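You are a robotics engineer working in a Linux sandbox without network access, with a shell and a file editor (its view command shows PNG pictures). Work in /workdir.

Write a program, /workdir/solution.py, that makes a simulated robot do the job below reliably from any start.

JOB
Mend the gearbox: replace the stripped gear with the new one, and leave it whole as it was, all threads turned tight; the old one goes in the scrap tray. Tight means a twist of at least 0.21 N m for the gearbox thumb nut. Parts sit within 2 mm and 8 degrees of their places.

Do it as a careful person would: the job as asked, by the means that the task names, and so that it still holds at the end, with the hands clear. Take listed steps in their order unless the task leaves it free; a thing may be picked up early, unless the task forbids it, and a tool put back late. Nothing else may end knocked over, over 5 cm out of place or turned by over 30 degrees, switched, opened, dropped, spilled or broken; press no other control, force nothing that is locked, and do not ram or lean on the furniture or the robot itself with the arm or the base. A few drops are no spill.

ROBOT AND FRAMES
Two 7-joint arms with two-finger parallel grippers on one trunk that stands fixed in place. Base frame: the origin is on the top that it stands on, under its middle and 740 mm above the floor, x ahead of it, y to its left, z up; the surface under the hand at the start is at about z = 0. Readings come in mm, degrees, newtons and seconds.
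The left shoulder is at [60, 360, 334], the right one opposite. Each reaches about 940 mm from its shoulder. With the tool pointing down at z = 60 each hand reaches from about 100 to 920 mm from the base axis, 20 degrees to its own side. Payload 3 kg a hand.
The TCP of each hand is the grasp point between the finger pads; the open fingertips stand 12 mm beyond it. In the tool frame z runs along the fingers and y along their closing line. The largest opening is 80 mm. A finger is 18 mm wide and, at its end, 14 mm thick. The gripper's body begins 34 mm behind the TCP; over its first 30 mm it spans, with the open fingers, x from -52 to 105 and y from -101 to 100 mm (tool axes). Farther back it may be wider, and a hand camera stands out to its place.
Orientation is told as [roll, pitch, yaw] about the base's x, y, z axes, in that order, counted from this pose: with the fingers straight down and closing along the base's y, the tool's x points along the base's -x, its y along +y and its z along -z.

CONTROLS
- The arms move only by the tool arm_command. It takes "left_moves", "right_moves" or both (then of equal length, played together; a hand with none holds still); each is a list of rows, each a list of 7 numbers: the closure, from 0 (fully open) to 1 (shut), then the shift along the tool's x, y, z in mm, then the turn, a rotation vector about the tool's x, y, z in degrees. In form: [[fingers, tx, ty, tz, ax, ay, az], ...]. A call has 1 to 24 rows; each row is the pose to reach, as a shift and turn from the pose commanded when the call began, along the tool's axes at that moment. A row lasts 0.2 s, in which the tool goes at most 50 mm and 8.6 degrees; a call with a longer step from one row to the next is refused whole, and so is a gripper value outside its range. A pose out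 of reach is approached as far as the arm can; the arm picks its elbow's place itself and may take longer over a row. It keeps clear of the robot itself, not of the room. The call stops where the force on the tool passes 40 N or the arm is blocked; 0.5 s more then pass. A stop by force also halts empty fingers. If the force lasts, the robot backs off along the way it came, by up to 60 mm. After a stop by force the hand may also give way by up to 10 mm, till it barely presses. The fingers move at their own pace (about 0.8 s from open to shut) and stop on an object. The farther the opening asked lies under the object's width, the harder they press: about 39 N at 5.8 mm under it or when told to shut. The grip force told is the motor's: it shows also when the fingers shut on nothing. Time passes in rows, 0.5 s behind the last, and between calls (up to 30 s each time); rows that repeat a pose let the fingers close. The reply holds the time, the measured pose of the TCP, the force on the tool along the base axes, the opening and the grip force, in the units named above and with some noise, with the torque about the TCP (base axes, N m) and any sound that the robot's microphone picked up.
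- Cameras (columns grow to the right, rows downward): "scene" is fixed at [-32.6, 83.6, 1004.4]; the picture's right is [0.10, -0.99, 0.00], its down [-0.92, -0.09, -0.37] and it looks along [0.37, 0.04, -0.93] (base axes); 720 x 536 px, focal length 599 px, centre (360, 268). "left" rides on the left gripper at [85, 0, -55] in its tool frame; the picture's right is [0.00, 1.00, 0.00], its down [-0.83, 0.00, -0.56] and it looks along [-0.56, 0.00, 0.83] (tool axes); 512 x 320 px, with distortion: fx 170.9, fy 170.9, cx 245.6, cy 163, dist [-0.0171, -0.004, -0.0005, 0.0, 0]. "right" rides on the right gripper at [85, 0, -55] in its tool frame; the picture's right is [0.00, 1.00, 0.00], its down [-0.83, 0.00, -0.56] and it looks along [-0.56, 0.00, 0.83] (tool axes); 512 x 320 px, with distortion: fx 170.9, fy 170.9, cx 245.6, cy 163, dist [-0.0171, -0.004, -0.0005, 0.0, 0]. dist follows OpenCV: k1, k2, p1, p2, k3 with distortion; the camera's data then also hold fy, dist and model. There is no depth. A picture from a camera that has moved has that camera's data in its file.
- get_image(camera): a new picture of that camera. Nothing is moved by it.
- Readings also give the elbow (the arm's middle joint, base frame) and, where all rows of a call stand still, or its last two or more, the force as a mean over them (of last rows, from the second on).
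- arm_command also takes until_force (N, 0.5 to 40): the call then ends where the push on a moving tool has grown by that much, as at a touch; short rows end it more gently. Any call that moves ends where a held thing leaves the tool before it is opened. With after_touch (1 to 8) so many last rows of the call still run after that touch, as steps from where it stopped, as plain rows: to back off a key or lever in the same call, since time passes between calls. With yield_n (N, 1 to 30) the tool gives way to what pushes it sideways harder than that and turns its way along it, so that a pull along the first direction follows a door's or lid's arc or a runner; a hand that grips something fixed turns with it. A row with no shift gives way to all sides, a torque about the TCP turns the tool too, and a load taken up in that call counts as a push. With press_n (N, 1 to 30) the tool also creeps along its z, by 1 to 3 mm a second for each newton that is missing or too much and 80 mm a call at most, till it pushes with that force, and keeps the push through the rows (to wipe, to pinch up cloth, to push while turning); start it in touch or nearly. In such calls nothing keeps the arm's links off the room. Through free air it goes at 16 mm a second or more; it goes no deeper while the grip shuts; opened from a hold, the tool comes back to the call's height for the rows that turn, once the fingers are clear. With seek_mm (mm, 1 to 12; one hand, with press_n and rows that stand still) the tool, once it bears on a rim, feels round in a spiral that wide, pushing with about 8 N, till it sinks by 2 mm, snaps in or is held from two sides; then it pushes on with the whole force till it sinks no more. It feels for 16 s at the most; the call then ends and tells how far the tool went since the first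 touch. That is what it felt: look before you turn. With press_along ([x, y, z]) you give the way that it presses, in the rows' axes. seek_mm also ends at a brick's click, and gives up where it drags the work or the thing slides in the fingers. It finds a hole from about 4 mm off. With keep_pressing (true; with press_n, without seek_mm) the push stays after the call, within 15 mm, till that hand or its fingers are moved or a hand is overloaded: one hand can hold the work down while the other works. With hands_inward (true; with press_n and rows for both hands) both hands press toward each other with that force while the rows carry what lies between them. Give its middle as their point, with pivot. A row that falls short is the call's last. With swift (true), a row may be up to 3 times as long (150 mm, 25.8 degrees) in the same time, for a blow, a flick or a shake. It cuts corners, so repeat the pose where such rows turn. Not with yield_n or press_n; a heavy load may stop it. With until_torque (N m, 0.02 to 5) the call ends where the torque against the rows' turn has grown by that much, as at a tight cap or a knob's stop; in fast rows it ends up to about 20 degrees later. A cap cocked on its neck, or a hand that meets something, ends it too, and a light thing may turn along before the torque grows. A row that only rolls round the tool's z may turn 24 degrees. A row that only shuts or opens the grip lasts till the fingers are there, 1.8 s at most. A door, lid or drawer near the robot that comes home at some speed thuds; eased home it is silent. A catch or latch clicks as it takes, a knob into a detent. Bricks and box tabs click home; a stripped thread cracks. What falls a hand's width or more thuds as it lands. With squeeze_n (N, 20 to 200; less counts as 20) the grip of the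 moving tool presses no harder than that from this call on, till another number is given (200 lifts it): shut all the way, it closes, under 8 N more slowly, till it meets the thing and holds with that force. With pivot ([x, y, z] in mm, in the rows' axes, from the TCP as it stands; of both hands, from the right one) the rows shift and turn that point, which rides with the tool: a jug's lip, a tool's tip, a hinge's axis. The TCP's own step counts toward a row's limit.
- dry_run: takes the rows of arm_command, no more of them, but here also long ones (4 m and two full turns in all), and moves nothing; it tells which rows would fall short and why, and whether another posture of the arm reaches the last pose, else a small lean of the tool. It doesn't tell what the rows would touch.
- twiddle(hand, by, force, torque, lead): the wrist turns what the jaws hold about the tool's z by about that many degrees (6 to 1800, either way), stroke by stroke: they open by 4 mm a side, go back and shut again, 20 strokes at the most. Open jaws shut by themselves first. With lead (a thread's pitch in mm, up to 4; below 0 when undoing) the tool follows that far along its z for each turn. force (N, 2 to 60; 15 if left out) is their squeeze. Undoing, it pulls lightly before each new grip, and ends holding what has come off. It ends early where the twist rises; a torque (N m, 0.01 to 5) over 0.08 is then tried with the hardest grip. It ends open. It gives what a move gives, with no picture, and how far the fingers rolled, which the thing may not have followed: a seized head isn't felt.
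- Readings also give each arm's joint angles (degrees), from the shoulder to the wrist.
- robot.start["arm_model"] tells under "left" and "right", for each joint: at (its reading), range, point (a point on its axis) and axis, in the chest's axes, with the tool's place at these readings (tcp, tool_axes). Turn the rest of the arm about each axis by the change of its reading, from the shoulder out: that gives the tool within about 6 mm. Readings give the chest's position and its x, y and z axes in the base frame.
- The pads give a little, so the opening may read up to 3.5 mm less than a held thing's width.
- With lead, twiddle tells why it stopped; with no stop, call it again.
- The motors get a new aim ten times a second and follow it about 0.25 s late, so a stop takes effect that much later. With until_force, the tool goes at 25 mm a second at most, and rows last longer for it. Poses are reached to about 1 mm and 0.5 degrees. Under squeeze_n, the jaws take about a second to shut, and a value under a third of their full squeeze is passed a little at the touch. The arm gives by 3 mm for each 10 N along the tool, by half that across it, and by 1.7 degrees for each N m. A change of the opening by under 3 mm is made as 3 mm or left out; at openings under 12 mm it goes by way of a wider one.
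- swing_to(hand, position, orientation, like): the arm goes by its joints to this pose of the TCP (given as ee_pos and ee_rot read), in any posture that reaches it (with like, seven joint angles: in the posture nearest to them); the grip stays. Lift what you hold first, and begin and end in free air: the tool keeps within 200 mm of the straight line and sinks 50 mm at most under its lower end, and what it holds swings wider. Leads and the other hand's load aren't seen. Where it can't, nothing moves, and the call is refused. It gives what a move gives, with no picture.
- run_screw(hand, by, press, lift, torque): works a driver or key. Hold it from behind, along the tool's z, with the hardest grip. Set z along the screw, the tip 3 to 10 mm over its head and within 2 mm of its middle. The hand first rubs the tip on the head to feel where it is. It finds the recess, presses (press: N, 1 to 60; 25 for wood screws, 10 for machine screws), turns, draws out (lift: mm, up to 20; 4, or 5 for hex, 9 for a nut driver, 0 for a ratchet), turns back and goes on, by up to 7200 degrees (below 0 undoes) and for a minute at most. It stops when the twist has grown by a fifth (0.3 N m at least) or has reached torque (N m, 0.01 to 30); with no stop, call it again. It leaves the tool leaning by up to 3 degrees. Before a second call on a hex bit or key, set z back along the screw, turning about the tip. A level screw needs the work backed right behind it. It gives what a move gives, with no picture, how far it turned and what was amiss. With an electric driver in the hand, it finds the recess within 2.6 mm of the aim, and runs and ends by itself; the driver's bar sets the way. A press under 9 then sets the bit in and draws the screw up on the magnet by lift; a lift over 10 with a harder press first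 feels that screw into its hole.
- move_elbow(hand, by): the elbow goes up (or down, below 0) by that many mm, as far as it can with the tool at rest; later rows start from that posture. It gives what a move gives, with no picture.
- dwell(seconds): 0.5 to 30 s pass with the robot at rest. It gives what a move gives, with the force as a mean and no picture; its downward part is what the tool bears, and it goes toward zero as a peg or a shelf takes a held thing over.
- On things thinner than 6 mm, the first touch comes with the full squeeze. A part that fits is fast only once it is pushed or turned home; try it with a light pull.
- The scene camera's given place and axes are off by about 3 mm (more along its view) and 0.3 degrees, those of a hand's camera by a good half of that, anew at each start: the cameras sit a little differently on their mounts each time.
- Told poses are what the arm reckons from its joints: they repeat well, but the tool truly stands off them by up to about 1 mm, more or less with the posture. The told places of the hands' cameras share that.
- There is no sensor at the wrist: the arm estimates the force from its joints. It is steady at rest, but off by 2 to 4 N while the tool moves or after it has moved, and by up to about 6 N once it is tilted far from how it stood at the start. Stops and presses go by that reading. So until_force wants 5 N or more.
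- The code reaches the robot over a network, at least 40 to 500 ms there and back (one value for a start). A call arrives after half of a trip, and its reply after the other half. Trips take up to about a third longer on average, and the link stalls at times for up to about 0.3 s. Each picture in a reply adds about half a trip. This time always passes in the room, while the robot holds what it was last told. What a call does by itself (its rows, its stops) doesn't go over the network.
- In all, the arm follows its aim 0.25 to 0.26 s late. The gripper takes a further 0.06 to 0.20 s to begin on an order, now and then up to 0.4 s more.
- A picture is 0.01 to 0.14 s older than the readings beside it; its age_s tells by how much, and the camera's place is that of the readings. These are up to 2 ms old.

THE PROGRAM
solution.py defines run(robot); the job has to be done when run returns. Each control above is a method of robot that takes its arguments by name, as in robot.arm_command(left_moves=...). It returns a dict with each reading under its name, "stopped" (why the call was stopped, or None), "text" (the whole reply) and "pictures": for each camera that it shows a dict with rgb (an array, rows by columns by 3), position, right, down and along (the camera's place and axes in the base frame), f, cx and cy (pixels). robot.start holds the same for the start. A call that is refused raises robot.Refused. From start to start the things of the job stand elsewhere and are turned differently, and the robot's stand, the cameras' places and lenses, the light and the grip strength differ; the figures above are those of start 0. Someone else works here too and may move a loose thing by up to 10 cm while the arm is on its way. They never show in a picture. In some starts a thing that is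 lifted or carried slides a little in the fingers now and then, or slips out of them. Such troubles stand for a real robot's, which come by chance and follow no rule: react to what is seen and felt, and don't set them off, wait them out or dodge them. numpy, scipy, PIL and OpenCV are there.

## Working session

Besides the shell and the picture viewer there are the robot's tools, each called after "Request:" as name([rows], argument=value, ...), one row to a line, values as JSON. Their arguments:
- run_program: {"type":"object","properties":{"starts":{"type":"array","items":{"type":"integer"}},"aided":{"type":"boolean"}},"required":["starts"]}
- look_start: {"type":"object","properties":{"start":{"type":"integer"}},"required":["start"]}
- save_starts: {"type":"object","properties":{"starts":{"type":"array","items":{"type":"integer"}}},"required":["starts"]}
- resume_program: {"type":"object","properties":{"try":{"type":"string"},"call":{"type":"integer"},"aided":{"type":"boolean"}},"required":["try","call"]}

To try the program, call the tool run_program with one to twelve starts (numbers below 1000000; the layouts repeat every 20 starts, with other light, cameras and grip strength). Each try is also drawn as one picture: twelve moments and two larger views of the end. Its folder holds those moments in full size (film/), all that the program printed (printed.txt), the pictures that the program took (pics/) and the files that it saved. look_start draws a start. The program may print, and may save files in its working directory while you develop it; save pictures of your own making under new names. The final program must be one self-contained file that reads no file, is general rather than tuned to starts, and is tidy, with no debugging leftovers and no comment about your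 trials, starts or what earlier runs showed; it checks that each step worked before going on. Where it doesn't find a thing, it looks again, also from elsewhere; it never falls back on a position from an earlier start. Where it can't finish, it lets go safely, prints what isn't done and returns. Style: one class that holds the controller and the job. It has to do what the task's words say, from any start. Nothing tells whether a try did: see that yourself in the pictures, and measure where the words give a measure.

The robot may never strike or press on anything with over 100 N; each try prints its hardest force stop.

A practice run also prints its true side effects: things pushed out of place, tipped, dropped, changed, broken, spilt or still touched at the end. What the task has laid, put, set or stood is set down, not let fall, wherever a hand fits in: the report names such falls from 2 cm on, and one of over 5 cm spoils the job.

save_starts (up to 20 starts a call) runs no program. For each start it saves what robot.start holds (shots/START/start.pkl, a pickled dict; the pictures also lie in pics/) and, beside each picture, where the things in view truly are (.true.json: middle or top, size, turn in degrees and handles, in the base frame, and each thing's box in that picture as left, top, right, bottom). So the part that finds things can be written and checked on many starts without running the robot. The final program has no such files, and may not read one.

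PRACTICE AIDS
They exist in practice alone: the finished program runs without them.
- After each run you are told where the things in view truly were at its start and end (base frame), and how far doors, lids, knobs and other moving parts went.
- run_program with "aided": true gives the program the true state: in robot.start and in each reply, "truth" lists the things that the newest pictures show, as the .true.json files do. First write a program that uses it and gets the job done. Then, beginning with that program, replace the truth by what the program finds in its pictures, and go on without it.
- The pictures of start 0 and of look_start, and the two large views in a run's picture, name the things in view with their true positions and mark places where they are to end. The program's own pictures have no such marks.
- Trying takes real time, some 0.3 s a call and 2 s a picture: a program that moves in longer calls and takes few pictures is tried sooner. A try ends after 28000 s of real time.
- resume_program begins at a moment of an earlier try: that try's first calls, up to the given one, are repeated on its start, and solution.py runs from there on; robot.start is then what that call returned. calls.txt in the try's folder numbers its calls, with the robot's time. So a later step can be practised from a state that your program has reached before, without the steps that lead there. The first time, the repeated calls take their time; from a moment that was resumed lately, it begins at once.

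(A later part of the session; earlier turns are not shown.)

```bash
cd /workdir && sed -n 1,360p dev/job.py
```

```text
# ---------------------------------------------------------------- the controller and the job

SIDES = {"left": 1, "right": -1}
OTHER = {"left": "right", "right": "left"}
SHOULDERS = {hand: np.array([60.0, 360.0 * side]) for hand, side in SIDES.items()}
TRAVEL_HEIGHT, SURVEY_HEIGHT = 120.0, 330.0
GATE = np.array([350.0, 0.0, 170.0])  # between the shoulders: here an arm rises or comes down
REST, REST_POSTURE = np.array([540.0, 330.0, 570.0]), [0, -10, 0, 95, 0, 95, 0]
AREA = np.array([310.0, 0.0]), np.array([300.0, 560.0])
SURVEY_POINTS = [(350, -50), (350, 120), (400, -130), (300, 20)]
GRIP_AXES = np.array([[0.0, 1, 0], [1, 0, 0], [0, 0, -1]])  # of a part held upright, in the tool's frame
PITCHES = range(-36, 61, 4)
APPROACH = 25.0
SHUT, LIGHT_GRIP = 0, NUT.width - 2
TIGHT, TIGHT_ENOUGH = 0.36, 0.27  # N m
ATTEMPTS = 14


# Points on the palm, the camera and the wrist, in the tool's frame.
HAND = np.array([[x, y, np.interp(x, (-52, -44, 72, 105), (-45, -34, -34, -56))]
                 for x in np.linspace(-52, 105, 22) for y in np.linspace(-101, 101, 28)]
                + [[*xy, z] for xy in ring(56) for z in range(-220, -60, 20)])

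# A tool pose, the pose and the width that a part has in the fingers there, and how welcome that is.
Grip = namedtuple("Grip", "tool grasp width bonus")


def fingertips(opening):
    return np.array([[x, side * (opening / 2 + y), 12] for x in (-9, -3, 3, 9) for y in (0, 7, 14) for side in (1, -1)])


def is_high(pose):
    return pose.p[2] > GATE[2] + 30


class Mishap(Exception):
    """A step has gone wrong, and may be tried again."""


class GearboxMender:
    """Works with one arm at a time, while the other waits high up."""

    def __init__(self, robot):
        self.robot, self.readings = robot, robot.start
        self.rigs, self.mounts, self.openings = {}, {}, {}
        for self.hand in SIDES:
            picture, tool = robot.start["pictures"][self.hand], self.tool()
            self.rigs[self.hand] = Pose(to_local(tool, np.array(picture["position"])), camera_axes(picture) @ tool.R)
            self.openings[self.hand] = 80.0
        self.places = {}
        self.held = self.grasp = self.width = None
        self.free_mat = self.room = None
        self.views, self.tried_grips = [], []
        self.in_doubt = False  # whether the part at hand may have tumbled

    # ------------------------------------------------------------ moving

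    def reading(self, name):
        return self.readings[f"{self.hand}_{name}"]

    def tool(self):
        R = Rotation.from_euler("xyz", self.reading("ee_rot"), degrees=True).as_matrix()
        return Pose(np.array(self.reading("ee_pos"), float), R @ TOOL_DOWN)

    def call(self, control, **arguments):
        try:
            self.readings = getattr(self.robot, control)(**arguments)
        except self.robot.Refused as refusal:
            raise Mishap(f"a move was refused: {refusal}") from refusal

    def command(self, rows, **options):
        """Play rows of opening, shift and turn; tells why they were stopped, if they were."""
        moves = [[1 - opening / 80, *map(float, motion)] for opening, *motion in rows]
        self.call("arm_command", **{f"{self.hand}_moves": moves}, **options)
        self.openings[self.hand] = rows[-1][0]
        if self.held:
            part = self.held
            self.places[part] = compose(self.tool(), self.grasp)
            if self.reading("gripper_width") < self.width - 5:
                self.held = None
                raise Mishap(f"the {part.name} has slipped out of the fingers")
        return self.readings["stopped"]

    def roll(self, angles, **options):
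        """Turn about the tool's axis through these angles, clockwise as seen from above."""
        return self.command([(self.openings[self.hand], 0, 0, 0, 0, 0, angle) for angle in angles], **options)

    def set_fingers(self, opening):
        self.command([(opening, 0, 0, 0, 0, 0, 0)])

    def follow(self, waypoints, step=40, **options):
        """Go in straight lines through the waypoints; tells why the arm was stopped, if it was."""
        start = last = self.tool()
        path = []
        for goal in waypoints:
            distance, angle = gap(last, goal)
            count = int(max(distance / step, angle / 8)) + 1
            path += [between(last, goal, k / count) for k in range(1, count + 1)]
            last = goal
        while path:
            leg, path = path[:22], path[22:]
            steps = [compose(inverse(start), pose) for pose in leg]
            if stopped := self.command([(self.openings[self.hand], *p, *turn_vector(R)) for p, R in steps], **options):
                return stopped
            start = leg[-1]
        return None

    def feel(self, shift, step=1.5, force=7):
        """Go slowly by a shift in the base frame; tells whether something was met on the way."""
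        tool = self.tool()
        return bool(self.follow([Pose(tool.p + shift, tool.R)], step, until_force=force))

    def miss(self, goal):
        return max(gap(self.tool(), goal))

    def settle(self, goal):
        """Go to a pose nearby and correct what the arm has missed it by."""
        self.follow([goal], 10)
        for _ in range(3):
            tool = self.tool()
            if apart(tool, goal) < 0.5 and self.miss(goal) < 1.2:
                return
            self.follow([between(tool, goal, 0.6)])
        if self.miss(goal) > 2.5:
            raise Mishap("the hand cannot be set in place")

    def reach_margin(self, xy, hand=None):
        """How far points lie inside the ring that an arm works well in."""
        radius = np.linalg.norm(xy[..., :2] - SHOULDERS[hand or self.hand], axis=-1)
        return np.minimum(radius - 325, 810 - radius)

    def easy_yaw(self, xy):
        """The tool's yaw at a point with the wrist in the middle of its range."""
        return bearing(xy[:2] - SHOULDERS[self.hand]) - 12 * SIDES[self.hand]

    def wrist_turn(self, pose):
        """How far a pose is turned from the easy yaw; the wrist goes farther one way than the other."""
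        middle = -33 * SIDES[self.hand]
        return middle + wrap(heading(pose.R @ TOOL_DOWN) - self.easy_yaw(pose.p) - middle)

    def strain(self, pose):
        """How awkward a pose is for the wrist, which turns within limits and leans best away from the shoulder."""
        turned = -SIDES[self.hand] * self.wrist_turn(pose)
        outward, sideways, _ = np.degrees(-pose.R[:, 2]) @ turn(bearing(pose.p[:2] - SHOULDERS[self.hand]) * UP)
        return (np.interp(turned, (-147, -115, -97, -67, 0, 67, 97, 185, 213), (600, 130, 35, 4, 0, 4, 35, 75, 600))
                + 8 * max(-outward - 6, 0) + 0.04 * sideways ** 2)

    def travel(self, goal):
        """Go up, across above all things and wide of the shoulder, and then gently down to a pose."""
        start = self.tool()
        up, down = (raised(pose, max(TRAVEL_HEIGHT - pose.p[2], 0)) for pose in (start, goal))
        # A repeated pose keeps the arm from cutting the corner there.
        waypoints = [up, up] if up.p[2] > start.p[2] + 3 else []
        wrist_turns = self.wrist_turn(start), self.wrist_turn(goal)
        changes_level = is_high(start) != is_high(goal)
        if changes_level or apart(start, goal) > 60 or np.ptp(wrist_turns) > 120:
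            middle = GATE if changes_level else (up.p + down.p) / 2
            xy = away_from(SHOULDERS[self.hand], middle[:2], 330)
            waypoints.append(pointing_down(xy, middle[2], self.easy_yaw(xy) + np.mean(wrist_turns)))
        stopped = self.follow([*waypoints, down])
        if not stopped and goal.p[2] < down.p[2] - 3:
            stopped = self.follow([goal], 5, until_force=14)
        if stopped or self.miss(goal) > 8:
            raise Mishap("the hand did not get where it was sent")

    def rest(self):
        """Take the arm out of the other's way, with its elbow tucked in."""
        if not is_high(self.tool()):
            self.travel(pointing_down(GATE[:2], GATE[2], self.easy_yaw(GATE)))
        place = REST * [1, SIDES[self.hand], 1]
        self.call("swing_to", hand=self.hand, position=place.tolist(), orientation=[0, 0, 0], like=REST_POSTURE)
        if np.linalg.norm(self.tool().p - place) > 20:
            raise Mishap("the arm did not get out of the way")

    def use(self, hand):
        if hand != self.hand:
            self.rest()
            self.hand, self.views = hand, []

    def best_hand(self, *poses):
        """The hand that reaches all these poses best; the one at work if it reaches them at all."""
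        margins = {hand: min(self.reach_margin(pose.p, hand) for pose in poses) for hand in SIDES}
        hand = self.hand if margins[self.hand] >= 0 else max(margins, key=margins.get)
        return hand, margins[hand]

    def roomiest(self, grips, part, play):
        """Of these grips on a part, the one that leaves most room for fingers, palm and wrist."""
        bodies = self.bodies(part)

        def merit(grip):
            hand = to_base(grip.tool, HAND)
            hand_gap = min(4 * (clearance(bodies, hand).min() - 8), self.on_map(self.room, hand).min() - 10)
            finger_gap = clearance(bodies, to_base(grip.tool, fingertips(grip.width + play))).min()
            failures = sum(max(gap(grip.tool, tried)) < 20 for tried in self.tried_grips)
            return (np.interp(finger_gap, (-30, -1, 6), (-1500, -84, 0)) + np.interp(hand_gap, (-300, -10, 15), (-4450, -100, 0))
                    - self.strain(grip.tool) - 40 * failures + grip.bonus)

        return max(grips, key=merit)

    # ------------------------------------------------------------ looking

    def look(self):
        picture = self.robot.get_image(camera=self.hand)["pictures"][self.hand]
        return make_view(picture, self.tool().p, self.rigs[self.hand], self.mounts.get(self.hand, np.zeros(6)),
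                         self.reading("gripper_width") + 5)

    def bodies(self, but=None):
        return [(pose, thing.solids) for thing, pose in self.places.items() if thing is not but]

    def on_map(self, layer, points):
        return sample(layer, (points[..., :2] - level_grid(*AREA)[0, 0])[..., ::-1] / CELL)

    def on_stud(self, thing):
        return apart(self.places[thing], self.places[GEARBOX]) < 3 and tilt(self.places[thing]) < 6

    def height(self, part):
        return self.places[part].p[2] - self.places[GEARBOX].p[2]

    def seat(self, part, height=None):
        return compose(self.places[GEARBOX], upright([0, 0], part.seat if height is None else height))

    def note_gearbox(self, pose):
        """Take a new pose of the gearbox, which carries along what is on its stud."""
        motion = compose(pose, inverse(self.places[GEARBOX]))
        for thing in [thing for thing in self.places if thing is not self.held and self.on_stud(thing)]:
            self.places[thing] = compose(motion, self.places[thing])

    def survey(self, wanted=None):
        """Find the gearbox, the trays and the free mat from high above, and the part that is wanted."""
        for xy in SURVEY_POINTS:
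            self.travel(pointing_down(np.array(xy) * [1, -SIDES[self.hand]], SURVEY_HEIGHT, lean=(0, 20)))
            view = self.look()
            found = {thing: likely_places(view, thing, *AREA) for thing in (GEARBOX, SCRAP_TRAY, SPARES_TRAY)}
            found = {thing: places[0][1] for thing, places in found.items() if places and places[0][0] > 0.55}
            if GEARBOX not in found or SCRAP_TRAY not in found:
                continue
            gearbox = fit([view], GEARBOX, found.pop(GEARBOX), (4, 4, 0, 0, 0, 4), self.bodies(GEARBOX)).pose
            self.places.setdefault(GEARBOX, gearbox)
            self.note_gearbox(gearbox)
            self.places.update(found)
            self.map_table(view)
            if wanted is None:
                return
            if place := self.search(view, wanted, *AREA, least_quality=0.2):
                self.places[wanted] = place
                return
        raise Mishap(f"the {wanted.name if wanted else 'gearbox or the scrap tray'} is not to be seen")

    def map_table(self, view):
        """Note how far each point of the table is from anything on the mat, and from the tall things round it."""
        points = at_height(level_grid(*AREA), 0)
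        bare = ndimage.median_filter(plan_view(view, "mat", points), 3) > 0.5
        patches, _ = ndimage.label(~bare & ~hidden(self.bodies(), points, camera(view)[0], 14))
        at_border = np.concatenate([patches[0], patches[-1], patches[:, 0], patches[:, -1]])
        tall = np.isin(patches, at_border[at_border > 0])
        self.free_mat = CELL * ndimage.distance_transform_edt(bare)
        self.room = CELL * (ndimage.distance_transform_edt(~tall) - ndimage.distance_transform_edt(tall))

    def search(self, view, part, middle, half_size, least_quality=0.6):
        """Where a picture shows a part lying upright on the table; None if nowhere."""
        gearbox, fits = (self.places[GEARBOX], GEARBOX.solids), []

        def allowed(points):
            return (self.on_map(self.room, points) > 10) & ~hidden([gearbox], points, camera(view)[0])

        for score, guess in likely_places(view, part, middle, half_size, 2, allowed):
            found = fit([view], part, guess, (3, 3, 2, 2, 2, 4 if part is BAR else 0), self.bodies(part))
            if found.quality >= least_quality:
                fits.append((score + found.quality, found.pose))
        return max(fits, key=lambda entry: entry[0])[1] if fits else None

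    def search_askew(self, views, part):
        """Where pictures from several sides show a part, whichever way up it lies; None if nowhere."""
        bodies, fits = self.bodies(part), []
        for score, guess in likely_poses(views, part, self.places[part].p[:2], bodies):
            pose, quality, _ = fit(views, two_faced(part), guess, (4, 4, 4, 15, 15, 10 if part is BAR else 0), bodies)
            points = to_base(pose, skin(part))
            support = min(points[:, 2].min(), clearance(bodies, points).min())
            if quality > 0.3:
                fits.append((2 * score + quality - 0.03 * max(abs(support - 1) - 1, 0), pose))
        if not fits:
            return None
        pose = max(fits, key=lambda entry: entry[0])[1]
        return compose(pose, Pose(2 * rim_centre(BAR), turn([0, 180, 0]))) if part is BAR and tilt(pose) > 90 else pose

    def search_stud(self, view, part):
        """Where a picture shows a part on the stud; None if it is not there."""
        slack = (0.3, 0.3, 3, 1, 1, 2 if part is BAR else 0)
        found = best_fit(fit([view], part, self.seat(part, height), slack, self.bodies(part))
                         for height in np.arange(part.seat, STUD_TOP + 2, 6))
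        if found.quality < 0.6:
            return None
        local = compose(inverse(self.places[GEARBOX]), found.pose)
        return spun(self.seat(part, max(local.p[2], part.seat)), heading(local.R))

    def viewpoint(self, place, swing=0):
        yaw = self.easy_yaw(place.p) + swing
        poses = [pointing_down(place.p[:2] + 25 * direction(yaw + more), TRAVEL_HEIGHT, yaw + more)
                 for more in (0, 20, -20, 40, -40, 60, -60)]
        return max(poses, key=lambda pose: min(self.on_map(self.room, to_base(pose, HAND)).min(), 0))

    def measure_gearbox(self, view):
        """Measure the gearbox anew from close by."""
        found = fit([view], GEARBOX, self.places[GEARBOX], (3, 3, 0, 0, 0, 3), self.bodies(GEARBOX))
        if found.quality < 0.6:
            self.survey()
            raise Mishap("the gearbox is not where it was")
        self.note_gearbox(found.pose)

    def measure_loose(self, view, part):
        """Measure a loose part anew, from close by and from where it was found."""
        slack = (3, 3, 5, 4, 4, 3 if part is BAR else 0)
        place, quality, _ = fit([*self.views, view], part, self.places[part], slack, self.bodies(part))
        if quality < 0.6:
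            raise Mishap(f"the {part.name} is no longer where it was")
        self.places[part] = place if tilt(place) > 3 else upright(place.p[:2], max(place.p[2], 0), heading(place.R))

    def calibrate(self):
        """Learn how the hand's camera sits on its mount, from three views of the gearbox."""
        gearbox, views = self.places[GEARBOX], []
        for swing in (75, 0, -75):
            yaw = self.easy_yaw(gearbox.p) + swing
            self.travel(pointing_down(gearbox.p[:2] + 35 * direction(yaw), TRAVEL_HEIGHT, yaw))
            views.append(self.look())
        for _ in range(2):
            gearbox, quality, mount = fit(views, GEARBOX, gearbox, (5, 5, 1, 0, 0, 4), self.bodies(GEARBOX),
                                          (2, 2, 2, 0.3, 0.3, 0.3))
        if quality < 0.6:
            self.survey()
            raise Mishap("the gearbox is not where it was")
        self.mounts[self.hand] = mount
        self.note_gearbox(gearbox)

    def examine(self, part):
        """Look for a part round its last place, from three sides if need be; None if it is not there."""
        self.views = []
        for swing in (0, 70, -70):
            self.travel(self.viewpoint(self.places[part], swing))
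            view = self.look()
            self.views.append(view)
            if apart(self.places[part], self.places[GEARBOX]) < 100:
                self.measure_gearbox(view)
                if place := self.search_stud(view, part):
                    return place
            if not self.in_doubt and (place := self.search(view, part, self.places[part].p[:2], (150, 150))):
                return place
        return self.search_askew(self.views, part)

    def locate(self, part, onward):
        """Find a part from above, with the hand that is to take it on to the pose onward."""
        if part not in self.places:
            self.survey(part)
        for _ in range(3):
            hand, margin = self.best_hand(self.places[part], onward)
            self.use(hand if margin >= 0 else self.best_hand(self.places[part])[0])
            if self.hand not in self.mounts and self.reach_margin(self.places[GEARBOX].p) >= 0:
                self.calibrate()
            place, last = self.examine(part), self.places[part]
```

```bash
cd /workdir && sed -n 360,700p dev/job.py; cat dev/dbg.py dev/inj.py dev/mk.sh dev/mkinj.sh
```

```text
            place, last = self.examine(part), self.places[part]
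            if not place:
                self.survey(part)
                continue
            change = heading(place.R.T @ last.R)
            self.places[part] = spun(place, change - wrap(change, part.period))
            if apart(place, last) < 40:
                self.in_doubt = tilt(place) > 5
                return
        raise Mishap(f"the {part.name} was not found")

    def holds_square(self):
        return self.width < self.held.width + 3 and gap(self.grasp, Pose(UP, GRIP_AXES))[1] < 3.5

    def measure_grasp(self, view):
        """See how the held part lies in the fingers, where it may have slid or tipped."""
        part, tool = self.held, view["tool"]
        slides = (Pose(np.array([aside, 0, down]), np.eye(3)) for aside, down in product((0, 4, -4), (0, 4, 8)))
        found = best_fit(fit([view], part, compose(tool, compose(slide, self.grasp)), (0.2, 2, 2, 3, 0.1, 0.1))
                         for slide in slides)
        seen = compose(inverse(tool), found.pose)
        if found.quality < 0.6 or tilt(seen) < 176.5:
            raise Mishap(f"the {part.name} does not lie well in the fingers")
        self.grasp = Pose(np.where(np.abs(seen.p - self.grasp.p) > 0.8, seen.p, self.grasp.p), self.grasp.R)
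        self.places[part] = compose(self.tool(), self.grasp)

    def meshing_turn(self, view):
        """The turn at which the middle gear's teeth fall between those of both its neighbours."""
        total = 0j
        for neighbour in (PINION, PLATFORM):
            phase = tooth_phase([view], neighbour, self.places[GEARBOX], self.bodies())
            total += np.exp(1j * np.radians(180 - phase * neighbour.teeth))
        return np.degrees(np.angle(total)) / 24

    # ------------------------------------------------------------ taking and putting

    def plain_grips(self, part, place, grasp=None):
        """The grips along a part's axis, one for each turn that leaves it looking the same."""
        grasp = grasp or Pose(part.depth * UP, GRIP_AXES)
        return [Grip(compose(spun(place, yaw), inverse(grasp)), grasp, part.width, 150 * (part is BAR and yaw == 0))
                for yaw in np.arange(0, 360, part.period)]

    def rim_grips(self, part, place):
        """The grips across the rim of a loose part, which are the better the more they lean toward its top."""
        centre, foot, grips = to_base(place, rim_centre(part)), lowest(part, place), []
        if part is BAR or 8 < tilt(place) < 172:
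            yaws = bearing(place.R[:, 1 if part is BAR else 2]) + np.array([0, 180])
        else:
            yaws = range(0, 360, 15)
        for yaw, pitch in product(yaws, PITCHES):
            tool = compose(pointing_down(centre[:2], centre[2], yaw, (0, pitch)), Pose(-4 * UP, np.eye(3)))
            tool = raised(tool, max(foot + 2 - to_base(tool, fingertips(0))[:, 2].min(), 0))
            if to_base(tool, HAND)[:, 2].min() > min(foot, TRAY_FLOOR) + 2:
                grasp = compose(inverse(tool), place)
                grips.append(Grip(tool, grasp, 2 * part.solids[-1].half_x, -80 - 2 * (180 - tilt(grasp))))
        return grips

    def ways_to_grip(self, part):
        place = self.places[part]
        plain = self.plain_grips(part, place) if tilt(place) < 35 else []
        return plain if self.on_stud(part) else plain + self.rim_grips(part, place)

    def nearest(self, grips, pose):
        return min(grips, key=lambda grip: sum(gap(grip.tool, pose)))

    def reach_for(self, part):
        """Set the open fingers round a part, after a last look at it from close by; tells the grip."""
        play = part.play if self.on_stud(part) else 14
        grip = self.roomiest(self.ways_to_grip(part), part, play)
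        self.tried_grips.append(grip.tool)
        self.set_fingers(grip.width + play)
        self.travel(raised(grip.tool, APPROACH))
        if self.on_stud(part):
            self.measure_gearbox(self.look())
        elif tilt(self.places[part]) < 35:
            self.measure_loose(self.look(), part)
        grip = self.nearest([way for way in self.ways_to_grip(part) if way.width == grip.width], grip.tool)
        self.settle(raised(grip.tool, APPROACH))
        self.feel(-APPROACH * UP, step=2.5, force=8)
        if self.tool().p[2] > grip.tool.p[2] + 3.5:
            raise Mishap(f"the fingers met something beside the {part.name}")
        return grip

    def pick(self, part):
        grip = self.reach_for(part)
        if part is NUT and self.on_stud(part):
            self.run_nut(-1)
        self.set_fingers(SHUT)
        self.width = self.reading("gripper_width")
        if not (6 if self.in_doubt else grip.width - 5) < self.width < grip.width + 1.5:
            raise Mishap(f"the fingers did not close well on the {part.name}")
        along, _, depth = to_local(self.tool(), self.places[part].p)
        self.held, self.grasp, self.tried_grips = part, Pose(np.array([along, 0, depth]), grip.grasp.R), []
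        self.lift()

    def lift(self):
        """Draw the held part straight up, off the gearbox or off the table."""
        part = self.held
        foot = lowest(part, self.places[part])
        if self.feel((STUD_TOP + 6 - foot if foot > BODY.top - 5 else 15) * UP, step=3, force=12):
            self.release()
            raise Mishap(f"the {part.name} is stuck")

    def release(self):
        part, self.held = self.held, None
        self.set_fingers(self.width + 1 + part.play)

    def ways_to_set_down(self, spots, floor):
        """The held part's grips at these spots (pairs of a bonus and a point), the better the more upright it is."""
        part, tools = self.held, []
        for lean in [(0, pitch) for pitch in PITCHES] + [(22, 0), (-22, 0)]:
            tool = pointing_down([0, 0], 0, 0, lean)
            tool = raised(tool, floor - lowest(part, compose(tool, self.grasp)))
            if lean == (0, 0) or to_base(tool, HAND)[:, 2].min() > floor + 1.5:
                tools.append((tilt(compose(tool, self.grasp)), lean, tool))
        unleant = next(askew for askew, lean, _ in tools if lean == (0, 0))
        grips = []
        for (askew, _, tool), (bonus, xy), yaw in product(tools, spots, range(0, 360, 15)):
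            if askew <= unleant:
                goal = compose(upright(xy, 0, yaw), tool)
                change = heading(self.places[GEARBOX].R.T @ goal.R @ self.grasp.R)
                keeps_ends = 75 * direction(change)[0] * (part is BAR)
                grips.append(Grip(goal, self.grasp, self.width, bonus + keeps_ends - 3 * askew))
        return grips

    def set_down(self, spots, floor):
        part = self.held
        goal = self.roomiest(self.ways_to_set_down(spots, floor), part, part.play).tool
        self.travel(raised(goal, TRAVEL_HEIGHT - goal.p[2]))
        if not self.feel((goal.p[2] + 14 - TRAVEL_HEIGHT) * UP, step=5, force=10):
            self.feel(-20 * UP)
        if self.tool().p[2] > goal.p[2] + 13:
            self.tried_grips.append(goal)
            self.survey()
            raise Mishap(f"something is in the way where the {part.name} was to lie")
        self.release()

    def park(self, onward=GEARBOX):
        """Set the held part down on free mat, in reach of the hand that is to take it onward."""
        grid, gearbox = level_grid(*AREA)[::8, ::8].reshape(-1, 2), self.places[GEARBOX]
        from_gearbox = outside(BODY, to_local(gearbox, at_height(grid, 0))[:, :2])
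        margins = [self.on_map(self.free_mat, grid) - (60 if self.held is BAR else 40), self.on_map(self.room, grid) - 105,
                   from_gearbox - 90]
        margins += [self.reach_margin(grid, hand) - 20 for hand in (self.hand, self.best_hand(self.places[onward])[0])]
        margins += [np.linalg.norm(grid - shoulder, axis=1) - 230 for shoulder in SHOULDERS.values()]
        margins += [np.linalg.norm(grid - place.p[:2], axis=1) - 100
                    for thing, place in self.places.items() if thing is not self.held]
        merit = np.min(margins, axis=0).clip(None, 8) - 0.06 * from_gearbox
        self.set_down([(5 * merit[k], grid[k]) for k in np.argsort(-merit)[:10]], 0)

    def scrap(self):
        for _ in range(4):
            last = self.places[SCRAP_TRAY]
            self.travel(self.viewpoint(last))
            found = likely_places(self.look(), SCRAP_TRAY, last.p[:2], (130, 130))
            if not found or found[0][0] < 0.6:
                self.survey()
                continue
            tray = self.places[SCRAP_TRAY] = found[0][1]
            if apart(tray, last) < 25:
                return self.set_down([(0, tray.p[:2])], TRAY_FLOOR)
        raise Mishap("the scrap tray was not found")

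    def fit_on(self):
        """Slide the held part down the stud to its seat; the nut is then run down its thread."""
        part = self.held
        if not self.holds_square():
            return self.park()
        seated = self.roomiest(self.plain_grips(part, self.seat(part), self.grasp), part, part.play).tool
        self.travel(raised(seated, STUD_TOP + 13 - part.seat))
        view = self.look()
        self.measure_gearbox(view)
        self.measure_grasp(view)
        above = spun(self.seat(part, STUD_TOP + 5), self.meshing_turn(view) if part is NEW_GEAR else 0)
        self.settle(self.nearest(self.plain_grips(part, above, self.grasp), self.tool()).tool)

        end = THREAD_START if part is NUT else part.seat
        for attempt in range(1, 6):
            self.feel((end - 4 - self.height(part)) * UP)
            if self.height(part) < end + 2.5:
                break
            if self.height(part) < PINION.top + 4:
                self.roll(attempt * np.array([1.5, 3, 1.5, 0, -1.5, -3, -1.5, 0]), press_n=5)
            else:
                self.roll([0, 0], press_n=7, seek_mm=2 + attempt)
        else:
            self.lift()
            raise Mishap(f"the {part.name} does not go down the stud")
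        if part is NUT:
            self.roll(np.linspace(0, 90 + self.wrist_turn(self.tool()), 10), press_n=4)
        self.release()
        if part is NUT:
            self.run_nut(1)

    # ------------------------------------------------------------ the nut

    def turn_back(self, wrist_turn, foot):
        """Open the fingers, turn the wrist back and set them level with the nut."""
        opening = NUT.width + NUT.play
        tool = self.tool()
        back, sink = self.wrist_turn(tool) - wrist_turn, tool.p[2] - self.seat(NUT, foot).p[2] - NUT.depth
        rows = [(opening, 0, 0, 0, 0, 0, angle) for angle in np.linspace(0, back, int(abs(back) / 23) + 2)]
        if self.command(rows + [(opening, 0, 0, sink, 0, 0, back)]):
            raise Mishap("the fingers met something beside the thumb nut")

    def run_nut(self, way):
        """Turn the nut by half turns until it is seen off its thread (way -1) or nearly down (way 1)."""
        end, grip, spare_strokes, near = (NUT.seat, LIGHT_GRIP, -1, 2) if way > 0 else (THREAD_START, SHUT, 2, 0.8)
        for _ in range(3):
            start = min(self.height(NUT), THREAD_START)
            for stroke in range(int(abs(end - start) / (LEAD / 2)) + spare_strokes):
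                foot = min(start - way * stroke * LEAD / 2, THREAD_START)
                self.turn_back(way * 90, foot)
                catching = dict(press_n=4) if way > 0 and foot > THREAD_START - LEAD else {}
                if self.command([(grip, 0, 0, 0, 0, 0, angle) for angle in np.linspace(0, way * 180, 9)], **catching):
                    raise Mishap("the thumb nut does not turn")
            self.turn_back(0, end)
            view = self.look()
            self.measure_gearbox(view)
            if not (place := self.search_stud(view, NUT)):
                break
            self.places[NUT] = place
            if way * (self.height(NUT) - end) < near:
                return
        raise Mishap("the thumb nut has not got to the end of its thread")

    def twist(self, angle):
        """Turn on by a little and read the torque against that."""
        self.roll([angle])
        return self.reading("ft_torque")[2]

    def tighten(self):
        """Turn the nut on in small steps; tells whether it was felt to be tight and then seen on its seat."""
        if not self.bring(NUT, GEARBOX, self.is_seated, self.fit_on):
            return False
        self.reach_for(NUT)
        for _ in range(5):
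            self.turn_back(90, NUT.seat)
            idle = np.mean([self.twist(3) for _ in range(6)])
            self.set_fingers(SHUT)
            twists, strained = [0] * 4, 0
            while self.wrist_turn(self.tool()) > -90 and np.mean(twists[-4:]) < TIGHT and strained < 16:
                twists.append(self.twist(3 if max(twists[-2:]) > 0.2 else 10) - idle)
                strained += np.mean(twists[-4:]) > TIGHT_ENOUGH
            self.set_fingers(NUT.width + NUT.play)
            if np.mean(twists[-4:]) >= TIGHT or strained >= 8:
                self.locate(NUT, self.places[GEARBOX])
                return self.is_seated(NUT, 1.3)
        return False

    # ------------------------------------------------------------ the job

    def is_aside(self, part):
        place = self.places[part]
        return outside(BODY, to_local(self.places[GEARBOX], place.p)[:2]) > 0 and tilt(place) < 10

    def is_scrapped(self, part):
        points = to_local(self.places[SCRAP_TRAY], to_base(self.places[part], skin(part)))
        return np.abs(points[:, :2]).max() < 67 and points[:, 2].min() < TRAY_FLOOR + 6

    def is_seated(self, part, within=2.2):
        return self.on_stud(part) and self.height(part) < part.seat + within

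    def bring(self, part, onward, arrived, deliver):
        """Tells whether a part is seen to have arrived; if it has not, takes it there or to the other hand."""
        self.locate(part, self.places[onward])
        if arrived(part):
            return True
        self.pick(part)
        if self.best_hand(self.places[onward])[0] == self.hand:
            deliver()
        else:
            self.park(onward)
        return False

    def find_things(self):
        self.hand = "left"
        self.use("right")
        self.survey(NEW_GEAR)
        self.places.update({part: self.seat(part) for part in (NUT, BAR, OLD_GEAR)})
        return True

    def free_hand(self):
        if self.held:
            self.park()
        elif self.openings[self.hand] < NUT.width:
            self.set_fingers(NUT.width + NUT.play)

    def attempt(self, step):
        """Repeat a step until it tells that it is done."""
        for _ in range(ATTEMPTS):
            try:
                self.free_hand()
                if step():
                    return True
            except Mishap as mishap:
                print(f"Trying again: {mishap}.")
                self.in_doubt = True
        return False

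    def stand_clear(self):
        self.rest()
        return True

    def mend(self):
        steps = {
            "find the gearbox, the new gear and the scrap tray": self.find_things,
            "take off the thumb nut": partial(self.bring, NUT, GEARBOX, self.is_aside, self.park),
            "take off the bridge bar": partial(self.bring, BAR, GEARBOX, self.is_aside, self.park),
            "scrap the stripped gear": partial(self.bring, OLD_GEAR, SCRAP_TRAY, self.is_scrapped, self.scrap),
            "fit the new gear": partial(self.bring, NEW_GEAR, GEARBOX, self.is_seated, self.fit_on),
            "put the bridge bar back": partial(self.bring, BAR, GEARBOX, self.is_seated, self.fit_on),
            "put the thumb nut back and turn it tight": self.tighten,
        }
        to_do = list(steps)
        while to_do and self.attempt(steps[to_do[0]]):
            to_do.pop(0)
        if not self.attempt(self.stand_clear):
            to_do.append("take the hand clear")
        print(f"Not done: {'; '.join(to_do)}." if to_do else "The gearbox is mended.")


def run(robot):
    GearboxMender(robot).mend()


# ---- development only
import time as _time
np.set_printoptions(precision=1, suppress=True, linewidth=220)
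_log = open('log.txt', 'w')
def _L(*a):
    print(*a, file=_log, flush=True)
def _P(p):
    return 'None' if p is None else f"{np.round(p.p,1)} yaw {heading(p.R):.1f} tilt {tilt(p):.1f}"
_fit = fit
def fit(views, thing, guess, slack, others=(), mount_slack=(0,) * 6):
    r = _fit(views, thing, guess, slack, others, mount_slack)
    _L('      fit', thing.name, len(views), 'q %.2f' % r.quality, _P(r.pose), '| from', _P(guess), *([np.round(r.mount, 2).tolist()] if max(mount_slack) else []))
    return r
MAXM = 6
class Abort(Exception): pass
class Dev(GearboxMender):
    n = 0
    emax = 0
    def call(self, control, **o):
        try:
            return super().call(control, **o)
        finally:
            self.n += 1; t = self.tool(); rows = o.pop(self.hand + '_moves', []); r = self.readings
            E = np.array(self.reading('elbow')); self.emax = max(self.emax, abs(E[1]))
            extra = [l for l in r['text'].split('\n') if not l.startswith(('left_', 'right_', 'chest', 't:', 'stopped')) and not any(k in l for k in ('mean', 'stops so', 'joints allow', 'head pan'))]
            _L(f"   #{self.n} t{r['t']:.0f} {self.hand[0]}", f'n{len(rows)}' if rows else control, (o if rows else '') or '', t.p, self.reading('ee_rot'), 'F', self.reading('contact_force'), 'Tz', self.reading('ft_torque')[2], 'w', self.reading('gripper_width'), 'Ey %.0f' % E[1], (r['stopped'] or '').split(';')[0], *extra)
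    truth = None
    def true(self, part):
        return [(t['centre'], t['tilt']) for t in self.truth or [] if part.name in t['name']]
    def twist(self, a):
        r = super().twist(a); self.tw = getattr(self, 'tw', []) + [r]; return r
    def look(self):
        v = super().look(); self.n += 1
        import pickle; pickle.dump(dict(n=self.n, hand=self.hand, tcp=self.tool().p, w=self.reading('gripper_width'), mount=v['mount'], pic={k: v[k] for k in 'rgb position right down along f fy cx cy dist'.split()}, rig=tuple(self.rigs[self.hand]), places={t.name: tuple(p) for t, p in self.places.items()}, truth=self.truth), open(f'look{self.n:03d}.pkl', 'wb')) if self.in_doubt else None
        _L(f'   #{self.n} look', self.hand, 'w', self.reading('gripper_width'), 'tcp', v['tool'].p.tolist())
        return v
def _wrap(name):
    f = getattr(GearboxMender, name)
    def g(self, *a, **k):
        if name not in ('roomiest', 'use', 'release'): _L('>', name, *[getattr(x, 'name', '') for x in a if isinstance(x, Thing)])
        try: r = f(self, *a, **k)
        except Mishap as m:
            if name in ('bring', 'tighten', 'find_things') and m is not getattr(self, 'lastm', None): self.lastm = m; _L('!! MISHAP', m); print('   at call', self.n); self.mis = getattr(self, 'mis', 0) + 1
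            if getattr(self, 'mis', 0) >= MAXM: raise Abort(m)
            raise
        if name in ('locate',): _L('   =', _P(self.places[a[0]]), 'mid', to_base(self.places[a[0]], a[0].solids[-1].top / 2 * UP if a[0] in (NUT, BAR) else 11 * UP), 'TRUE', self.true(a[0]))
        if name == 'roomiest': _L('   =', r.tool.p, 'turn %.0f' % self.wrist_turn(r.tool), 'lean', np.degrees(np.arcsin(r.tool.R[2, :2])), 'w %.0f bonus %.0f strain %.0f' % (r.width, r.bonus, self.strain(r.tool)), 'of', len(a[0]))
        if name in ('measure_grasp', 'pick'): _L('   grasp', self.grasp.p, turn_vector(GRIP_AXES.T @ self.grasp.R))
        if name in ('meshing_turn', 'tighten'): _L('   =', r)
        return r
    setattr(Dev, name, g)
for _n in 'roomiest search_askew survey calibrate locate measure_grasp meshing_turn reach_for pick lift release set_down park scrap fit_on run_nut tighten bring use find_things'.split(): _wrap(_n)
DEV = Dev
def run(robot):
    d = DEV(robot); gi = robot.get_image
    def get_image(**k):
        r = gi(**k); d.truth = r.get('truth'); return r
    class Proxy:
        def __getattr__(self, k): return get_image if k == 'get_image' else getattr(robot, k)
    d.robot = Proxy()
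    try: d.mend()
    except Abort as a: print('ABORT', a)
    print('t', d.readings['t'], 'calls', d.n, 'emax', d.emax, 'twists', getattr(d, 'tw', [])[-8:])


# ---- deliberate drops, to practise recovery
MAXM = 30
ATTEMPTS = 30
class Inj(Dev):
    def __init__(self, robot):
        super().__init__(robot)
        self.rng = np.random.default_rng(int(robot.start['pictures']['scene']['rgb'].sum()) + SEED)
        self.budget = dict(BUDGET)
    def lift(self):
        super().lift()
        part, g = self.held, self.rng
        if self.budget.get(part, 0) and self.holds_square():
            self.budget[part] -= 1
            stud = self.places[GEARBOX].p[:2]
            xy = stud + g.normal(0, 25, 2) if g.random() < OVER else self.tool().p[:2] + g.normal(0, 10, 2)
            pitch = g.choice(LEANS)
            _L('** DROP', part.name, xy - stud, pitch)
            self.travel(pointing_down(xy, 120, self.easy_yaw(xy) + g.uniform(-40, 40), (0, pitch)))
            w = self.width + 6; d = g.normal(0, 6, 2)
            self.held = None
            self.command([(w, *(d * k), 0, 0, 0, 0) for k in range(1, 5)])
            self.held = part
            self.set_fingers(SHUT)
    def tighten(self):
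        return self.bring(NUT, GEARBOX, self.is_seated, self.fit_on)
DEV = Inj
#!/bin/bash
cd /workdir/dev; cat core.py job.py > full.py
if [ "$1" = final ]; then cp full.py ../solution.py; else cat full.py dbg.py > ../solution.py; fi
python -m pyflakes full.py 2>/dev/null; python -c "import full"
#!/bin/bash
cd /workdir/dev; ./mk.sh; (cat full.py dbg.py inj.py; echo "$1") > ../solution.py
```

```bash
cd /workdir && tail -3 solution.py && cat dev/ev.py dev/lg.py
```

```text
        return self.bring(NUT, GEARBOX, self.is_seated, self.fit_on)
DEV = Inj
SEED=0; OVER=0.3; LEANS=[0,20,40,50]; BUDGET={NUT:3, BAR:2, OLD_GEAR:2, NEW_GEAR:2}
import sys,re
# ev.py run [from to]: events only
d=sys.argv[1]; a,b=(int(sys.argv[2]),int(sys.argv[3])) if len(sys.argv)>3 else (0,9999); n=0
for l in open(f'/workdir/runs/{d}/log.txt'):
    m=re.match(r'\s+#(\d+)',l)
    if m: n=int(m.group(1))
    if a<=n<=b and (l.startswith(('**','!!','   = [')) or 'passed its limit' in l or 'blocked' in l):
        l=re.sub(r'\s+',' ',l).replace(', ',',').replace('[ ','[').replace('.0,',',').replace('.0]',']').replace('. ',' ')
        print(n,l[:150])
import sys,re
# lg.py run from to [f]: log lines between calls
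d,a,b=sys.argv[1],int(sys.argv[2]),int(sys.argv[3]); fits=len(sys.argv)>4
n=0
for l in open(f'/workdir/runs/{d}/log.txt'):
    m=re.match(r'\s+#(\d+)',l)
    if m: n=int(m.group(1))
    if a<=n<=b and (fits or not l.startswith('      fit')) and not l.startswith('> use'):
        l=re.sub(r'\s+',' ',l).replace(', ',',').replace('[ ','[').replace("until_force",'uf').replace("the force on the tool",'force').replace(' (right hand)','').replace(' (left hand)','')
        if fits and sys.argv[4]=='s': l=l.split('| from')[0]
        print(l[:230])
```

Request:
run_program(starts=[0,3,5,13], aided=true)

```text
start 0: the program ran to its end; ended at 1792 s after 653 calls; force stops 0; side effects: none; picture: runs/018_start0/film.png
truly, at the start (base frame, mm): gearbox body middle [255.0, 50.0, 42.0], turned -90.0 degrees; camera platform middle [255.0, 10.0, 57.0], turned -90.0 degrees; new gear middle [250.0, -165.0, 15.0], turned -90.0 degrees; bridge bar middle [255.0, 62.0, 66.0], turned -90.0 degrees; gearbox thumb nut middle [255.0, 62.0, 77.0], turned -90.0 degrees; stripped gear middle [257.0, 62.0, 51.0], turned -90.0 degrees; pan scrap top [299.0, 325.0, 4.0], turned -88.0 degrees; gearbox leaflet middle [566.0, 43.0, 133.0], turned -90.0 degrees; spares tray middle [285.0, -190.0, 6.0], turned -90.0 degrees; scrap tray middle [299.0, 325.0, 15.0], turned -88.0 degrees
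truly, at the end (base frame, mm): gearbox body middle [255.0, 50.0, 42.0], turned -90.0 degrees; camera platform middle [255.0, 10.0, 57.0], turned -90.0 degrees; new gear middle [250.0, -165.0, 15.0], turned -90.0 degrees; bridge bar middle [255.0, 62.0, 66.0], turned -90.0 degrees; gearbox thumb nut middle [391.0, -334.0, 7.0], turned 57.0 degrees; stripped gear middle [257.0, 62.0, 51.0], turned -91.0 degrees; pan scrap top [299.0, 327.0, 4.0], turned -87.0 degrees
   at call 53
Trying again: the thumb nut has slipped out of the fingers.
   at call 148
Trying again: the fingers met something beside the thumb nut.
   at call 162
Trying again: the fingers met something beside the thumb nut.
   at call 351
Trying again: the thumb nut has slipped out of the fingers.
   at call 375
Trying again: the thumb nut has slipped out of the fingers.
   at call 519
Trying again: the thumb nut has slipped out of the fingers.
   at call 557
Trying again: the fingers met something beside the thumb nut.
   at call 579
Trying again: the fingers met something beside the thumb nut.
Not done: take off the thumb nut; take off the bridge bar; scrap the stripped gear; fit the new gear; put the bridge bar back; put the thumb nut back and turn it tight.
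t 1791.6 calls 653 emax 479.0 twists []

start 3: the program ran to its end; ended at 179 s after 97 calls; force stops 29, the hardest at 43 N; side effects: none; picture: runs/018_start3/film.png
truly, at the start (base frame, mm): gearbox body middle [200.0, 1.0, 42.0], turned -105.0 degrees; camera platform middle [189.0, -37.0, 57.0], turned -105.0 degrees; new gear middle [250.0, -265.0, 15.0], turned -90.0 degrees; bridge bar middle [203.0, 13.0, 66.0], turned -105.0 degrees; gearbox thumb nut middle [203.0, 13.0, 77.0], turned -105.0 degrees; stripped gear middle [204.0, 12.0, 51.0], turned -105.0 degrees; pan scrap top [286.0, 199.0, 4.0], turned -96.0 degrees; gearbox leaflet middle [538.0, 5.0, 133.0], turned -95.0 degrees; scrap tray middle [286.0, 199.0, 15.0], turned -96.0 degrees
truly, at the end (base frame, mm): gearbox body middle [200.0, 1.0, 42.0], turned -105.0 degrees; camera platform middle [189.0, -37.0, 57.0], turned -105.0 degrees; new gear middle [250.0, -265.0, 15.0], turned -90.0 degrees; bridge bar middle [203.0, 13.0, 66.0], turned -105.0 degrees; gearbox thumb nut middle [191.0, 26.0, 77.0], turned -71.0 degrees; stripped gear middle [204.0, 12.0, 51.0], turned -105.0 degrees; pan scrap top [286.0, 199.0, 4.0], turned -96.0 degrees; gearbox leaflet middle [542.0, 9.0, 133.0], turned -97.0 degrees; scrap tray middle [286.0, 199.0, 15.0], turned -96.0 degrees
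   at call 52
Trying again: the thumb nut has slipped out of the fingers.
   at call 69
Trying again: the hand did not get where it was sent.
   at call 70
Trying again: the hand did not get where it was sent.
   at call 71
Trying again: the hand did not get where it was sent.
   at call 72
Trying again: the hand did not get where it was sent.
   at call 73
Trying again: the hand did not get where it was sent.
   at call 74
Trying again: the hand did not get where it was sent.
   at call 75
Trying again: the hand did not get where it was sent.
   at call 76
Trying again: the hand did not get where it was sent.
   at call 77
Trying again: the hand did not get where it was sent.
   at call 78
Trying again: the hand did not get where it was sent.
   at call 79
Trying again: the hand did not get where it was sent.
   at call 80
Trying again: the hand did not get where it was sent.
   at call 81
Trying again: the hand did not get where it was sent.
   at call 82
Trying again: the hand did not get where it was sent.
   at call 83
Trying again: the hand did not get where it was sent.
   at call 84
Trying again: the hand did not get where it was sent.
   at call 85
Trying again: the hand did not get where it was sent.
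   at call 86
Trying again: the hand did not get where it was sent.
   at call 87
Trying again: the hand did not get where it was sent.
   at call 88
Trying again: the hand did not get where it was sent.
   at call 89
Trying again: the hand did not get where it was sent.
   at call 90
Trying again: the hand did not get where it was sent.
   at call 91
Trying again: the hand did not get where it was sent.
   at call 92
Trying again: the hand did not get where it was sent.
   at call 93
Trying again: the hand did not get where it was sent.
   at call 94
Trying again: the hand did not get where it was sent.
   at call 95
Trying again: the hand did not get where it was sent.
   at call 96
Trying again: the hand did not get where it was sent.
   at call 97
ABORT the hand did not get where it was sent
t 178.6 calls 97 emax 375.0 twists []

start 5: the program ran to its end; ended at 750 s after 325 calls; force stops 0; side effects: pan body is still touched; picture: runs/018_start5/film.png
truly, at the start (base frame, mm): gearbox body middle [305.0, 0.0, 42.0], turned -90.0 degrees; camera platform middle [305.0, -40.0, 57.0], turned -90.0 degrees; new gear middle [300.0, -215.0, 15.0], turned -90.0 degrees; bridge bar middle [305.0, 12.0, 66.0], turned -90.0 degrees; gearbox thumb nut middle [305.0, 12.0, 77.0], turned -90.0 degrees; stripped gear middle [307.0, 12.0, 51.0], turned -90.0 degrees; pan scrap top [365.0, 228.0, 4.0], turned -90.0 degrees; gearbox leaflet middle [575.0, 66.0, 133.0], turned -82.0 degrees; scrap tray middle [365.0, 228.0, 15.0], turned -90.0 degrees; spares tray middle [335.0, -240.0, 6.0], turned -90.0 degrees
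truly, at the end (base frame, mm): gearbox body middle [305.0, 1.0, 42.0], turned -90.0 degrees; camera platform middle [305.0, -39.0, 57.0], turned -89.0 degrees; new gear middle [300.0, -215.0, 15.0], turned -90.0 degrees; bridge bar middle [328.0, -18.0, 59.0], turned 94.0 degrees; gearbox thumb nut middle [478.0, -25.0, 14.0], turned 2.0 degrees; stripped gear middle [307.0, 13.0, 51.0], turned -105.0 degrees; pan scrap top [365.0, 228.0, 4.0], turned -90.0 degrees; scrap tray middle [365.0, 228.0, 15.0], turned -90.0 degrees; gearbox leaflet middle [575.0, 66.0, 133.0], turned -82.0 degrees; spares tray middle [335.0, -240.0, 6.0], turned -90.0 degrees
   at call 52
Trying again: the thumb nut has slipped out of the fingers.
   at call 71
Trying again: the fingers did not close well on the thumb nut.
   at call 87
Trying again: the fingers did not close well on the thumb nut.
   at call 100
Trying again: the fingers did not close well on the thumb nut.
   at call 113
Trying again: the fingers did not close well on the thumb nut.
   at call 126
Trying again: the fingers did not close well on the thumb nut.
   at call 139
Trying again: the fingers did not close well on the thumb nut.
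   at call 152
Trying again: the fingers did not close well on the thumb nut.
   at call 159
Trying again: the gearbox is not where it was.
   at call 163
Trying again: the gearbox is not where it was.
   at call 167
Trying again: the gearbox is not where it was.
   at call 171
Trying again: the gearbox is not where it was.
   at call 175
Trying again: the gearbox is not where it was.
   at call 179
Trying again: the gearbox is not where it was.
   at call 183
Trying again: the gearbox is not where it was.
   at call 187
Trying again: the gearbox is not where it was.
   at call 191
Trying again: the gearbox is not where it was.
   at call 195
Trying again: the gearbox is not where it was.
   at call 199
Trying again: the gearbox is not where it was.
   at call 203
Trying again: the gearbox is not where it was.
   at call 216
Trying again: the fingers did not close well on the thumb nut.
   at call 230
Trying again: the fingers did not close well on the thumb nut.
   at call 240
Trying again: the hand did not get where it was sent.
   at call 249
Trying again: the hand did not get where it was sent.
   at call 260
Trying again: the fingers met something beside the thumb nut.
   at call 272
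Trying again: the fingers did not close well on the thumb nut.
   at call 285
Trying again: the fingers did not close well on the thumb nut.
   at call 300
Trying again: the fingers met something beside the thumb nut.
   at call 312
Trying again: the fingers did not close well on the thumb nut.
   at call 325
ABORT the fingers did not close well on the thumb nut
t 749.6 calls 325 emax 445.1 twists []

start 13: the program ran to its end; ended at 1713 s after 629 calls; force stops 1, the hardest at 40 N; side effects: none; picture: runs/018_start13/film.png
truly, at the start (base frame, mm): gearbox body middle [284.0, -69.0, 42.0], turned -137.0 degrees; camera platform middle [255.0, -96.0, 57.0], turned -137.0 degrees; new gear middle [343.0, -334.0, 15.0], turned -85.0 degrees; bridge bar middle [292.0, -60.0, 66.0], turned -137.0 degrees; gearbox thumb nut middle [292.0, -60.0, 77.0], turned -137.0 degrees; stripped gear middle [294.0, -61.0, 51.0], turned -137.0 degrees; pan scrap top [391.0, 138.0, 4.0], turned -64.0 degrees; gearbox leaflet middle [620.0, -110.0, 133.0], turned -89.0 degrees; spares tray middle [380.0, -356.0, 6.0], turned -85.0 degrees; scrap tray middle [391.0, 138.0, 15.0], turned -64.0 degrees
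truly, at the end (base frame, mm): gearbox body middle [284.0, -68.0, 42.0], turned -137.0 degrees; camera platform middle [255.0, -96.0, 57.0], turned -137.0 degrees; new gear middle [343.0, -334.0, 15.0], turned -85.0 degrees; bridge bar middle [293.0, -60.0, 66.0], turned -137.0 degrees; gearbox thumb nut middle [222.0, -329.0, 14.0], turned -124.0 degrees; stripped gear middle [294.0, -62.0, 51.0], turned -137.0 degrees; pan scrap top [392.0, 139.0, 4.0], turned -64.0 degrees
   at call 51
Trying again: the thumb nut has slipped out of the fingers.
   at call 99
Trying again: the thumb nut has slipped out of the fingers.
   at call 181
Trying again: the thumb nut has slipped out of the fingers.
   at call 344
Trying again: the fingers met something beside the thumb nut.
   at call 364
Trying again: the fingers met something beside the thumb nut.
   at call 376
Trying again: the fingers met something beside the thumb nut.
   at call 387
Trying again: the fingers met something beside the thumb nut.
   at call 484
Trying again: the thumb nut is no longer where it was.
   at call 568
Trying again: the thumb nut has slipped out of the fingers.
   at call 594
Trying again: the thumb nut has slipped out of the fingers.
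   at call 613
Trying again: the fingers did not close well on the thumb nut.
   at call 626
Trying again: the fingers did not close well on the thumb nut.
Not done: take off the thumb nut; take off the bridge bar; scrap the stripped gear; fit the new gear; put the bridge bar back; put the thumb nut back and turn it tight.
t 1713.2 calls 629 emax 483.1 twists []
```

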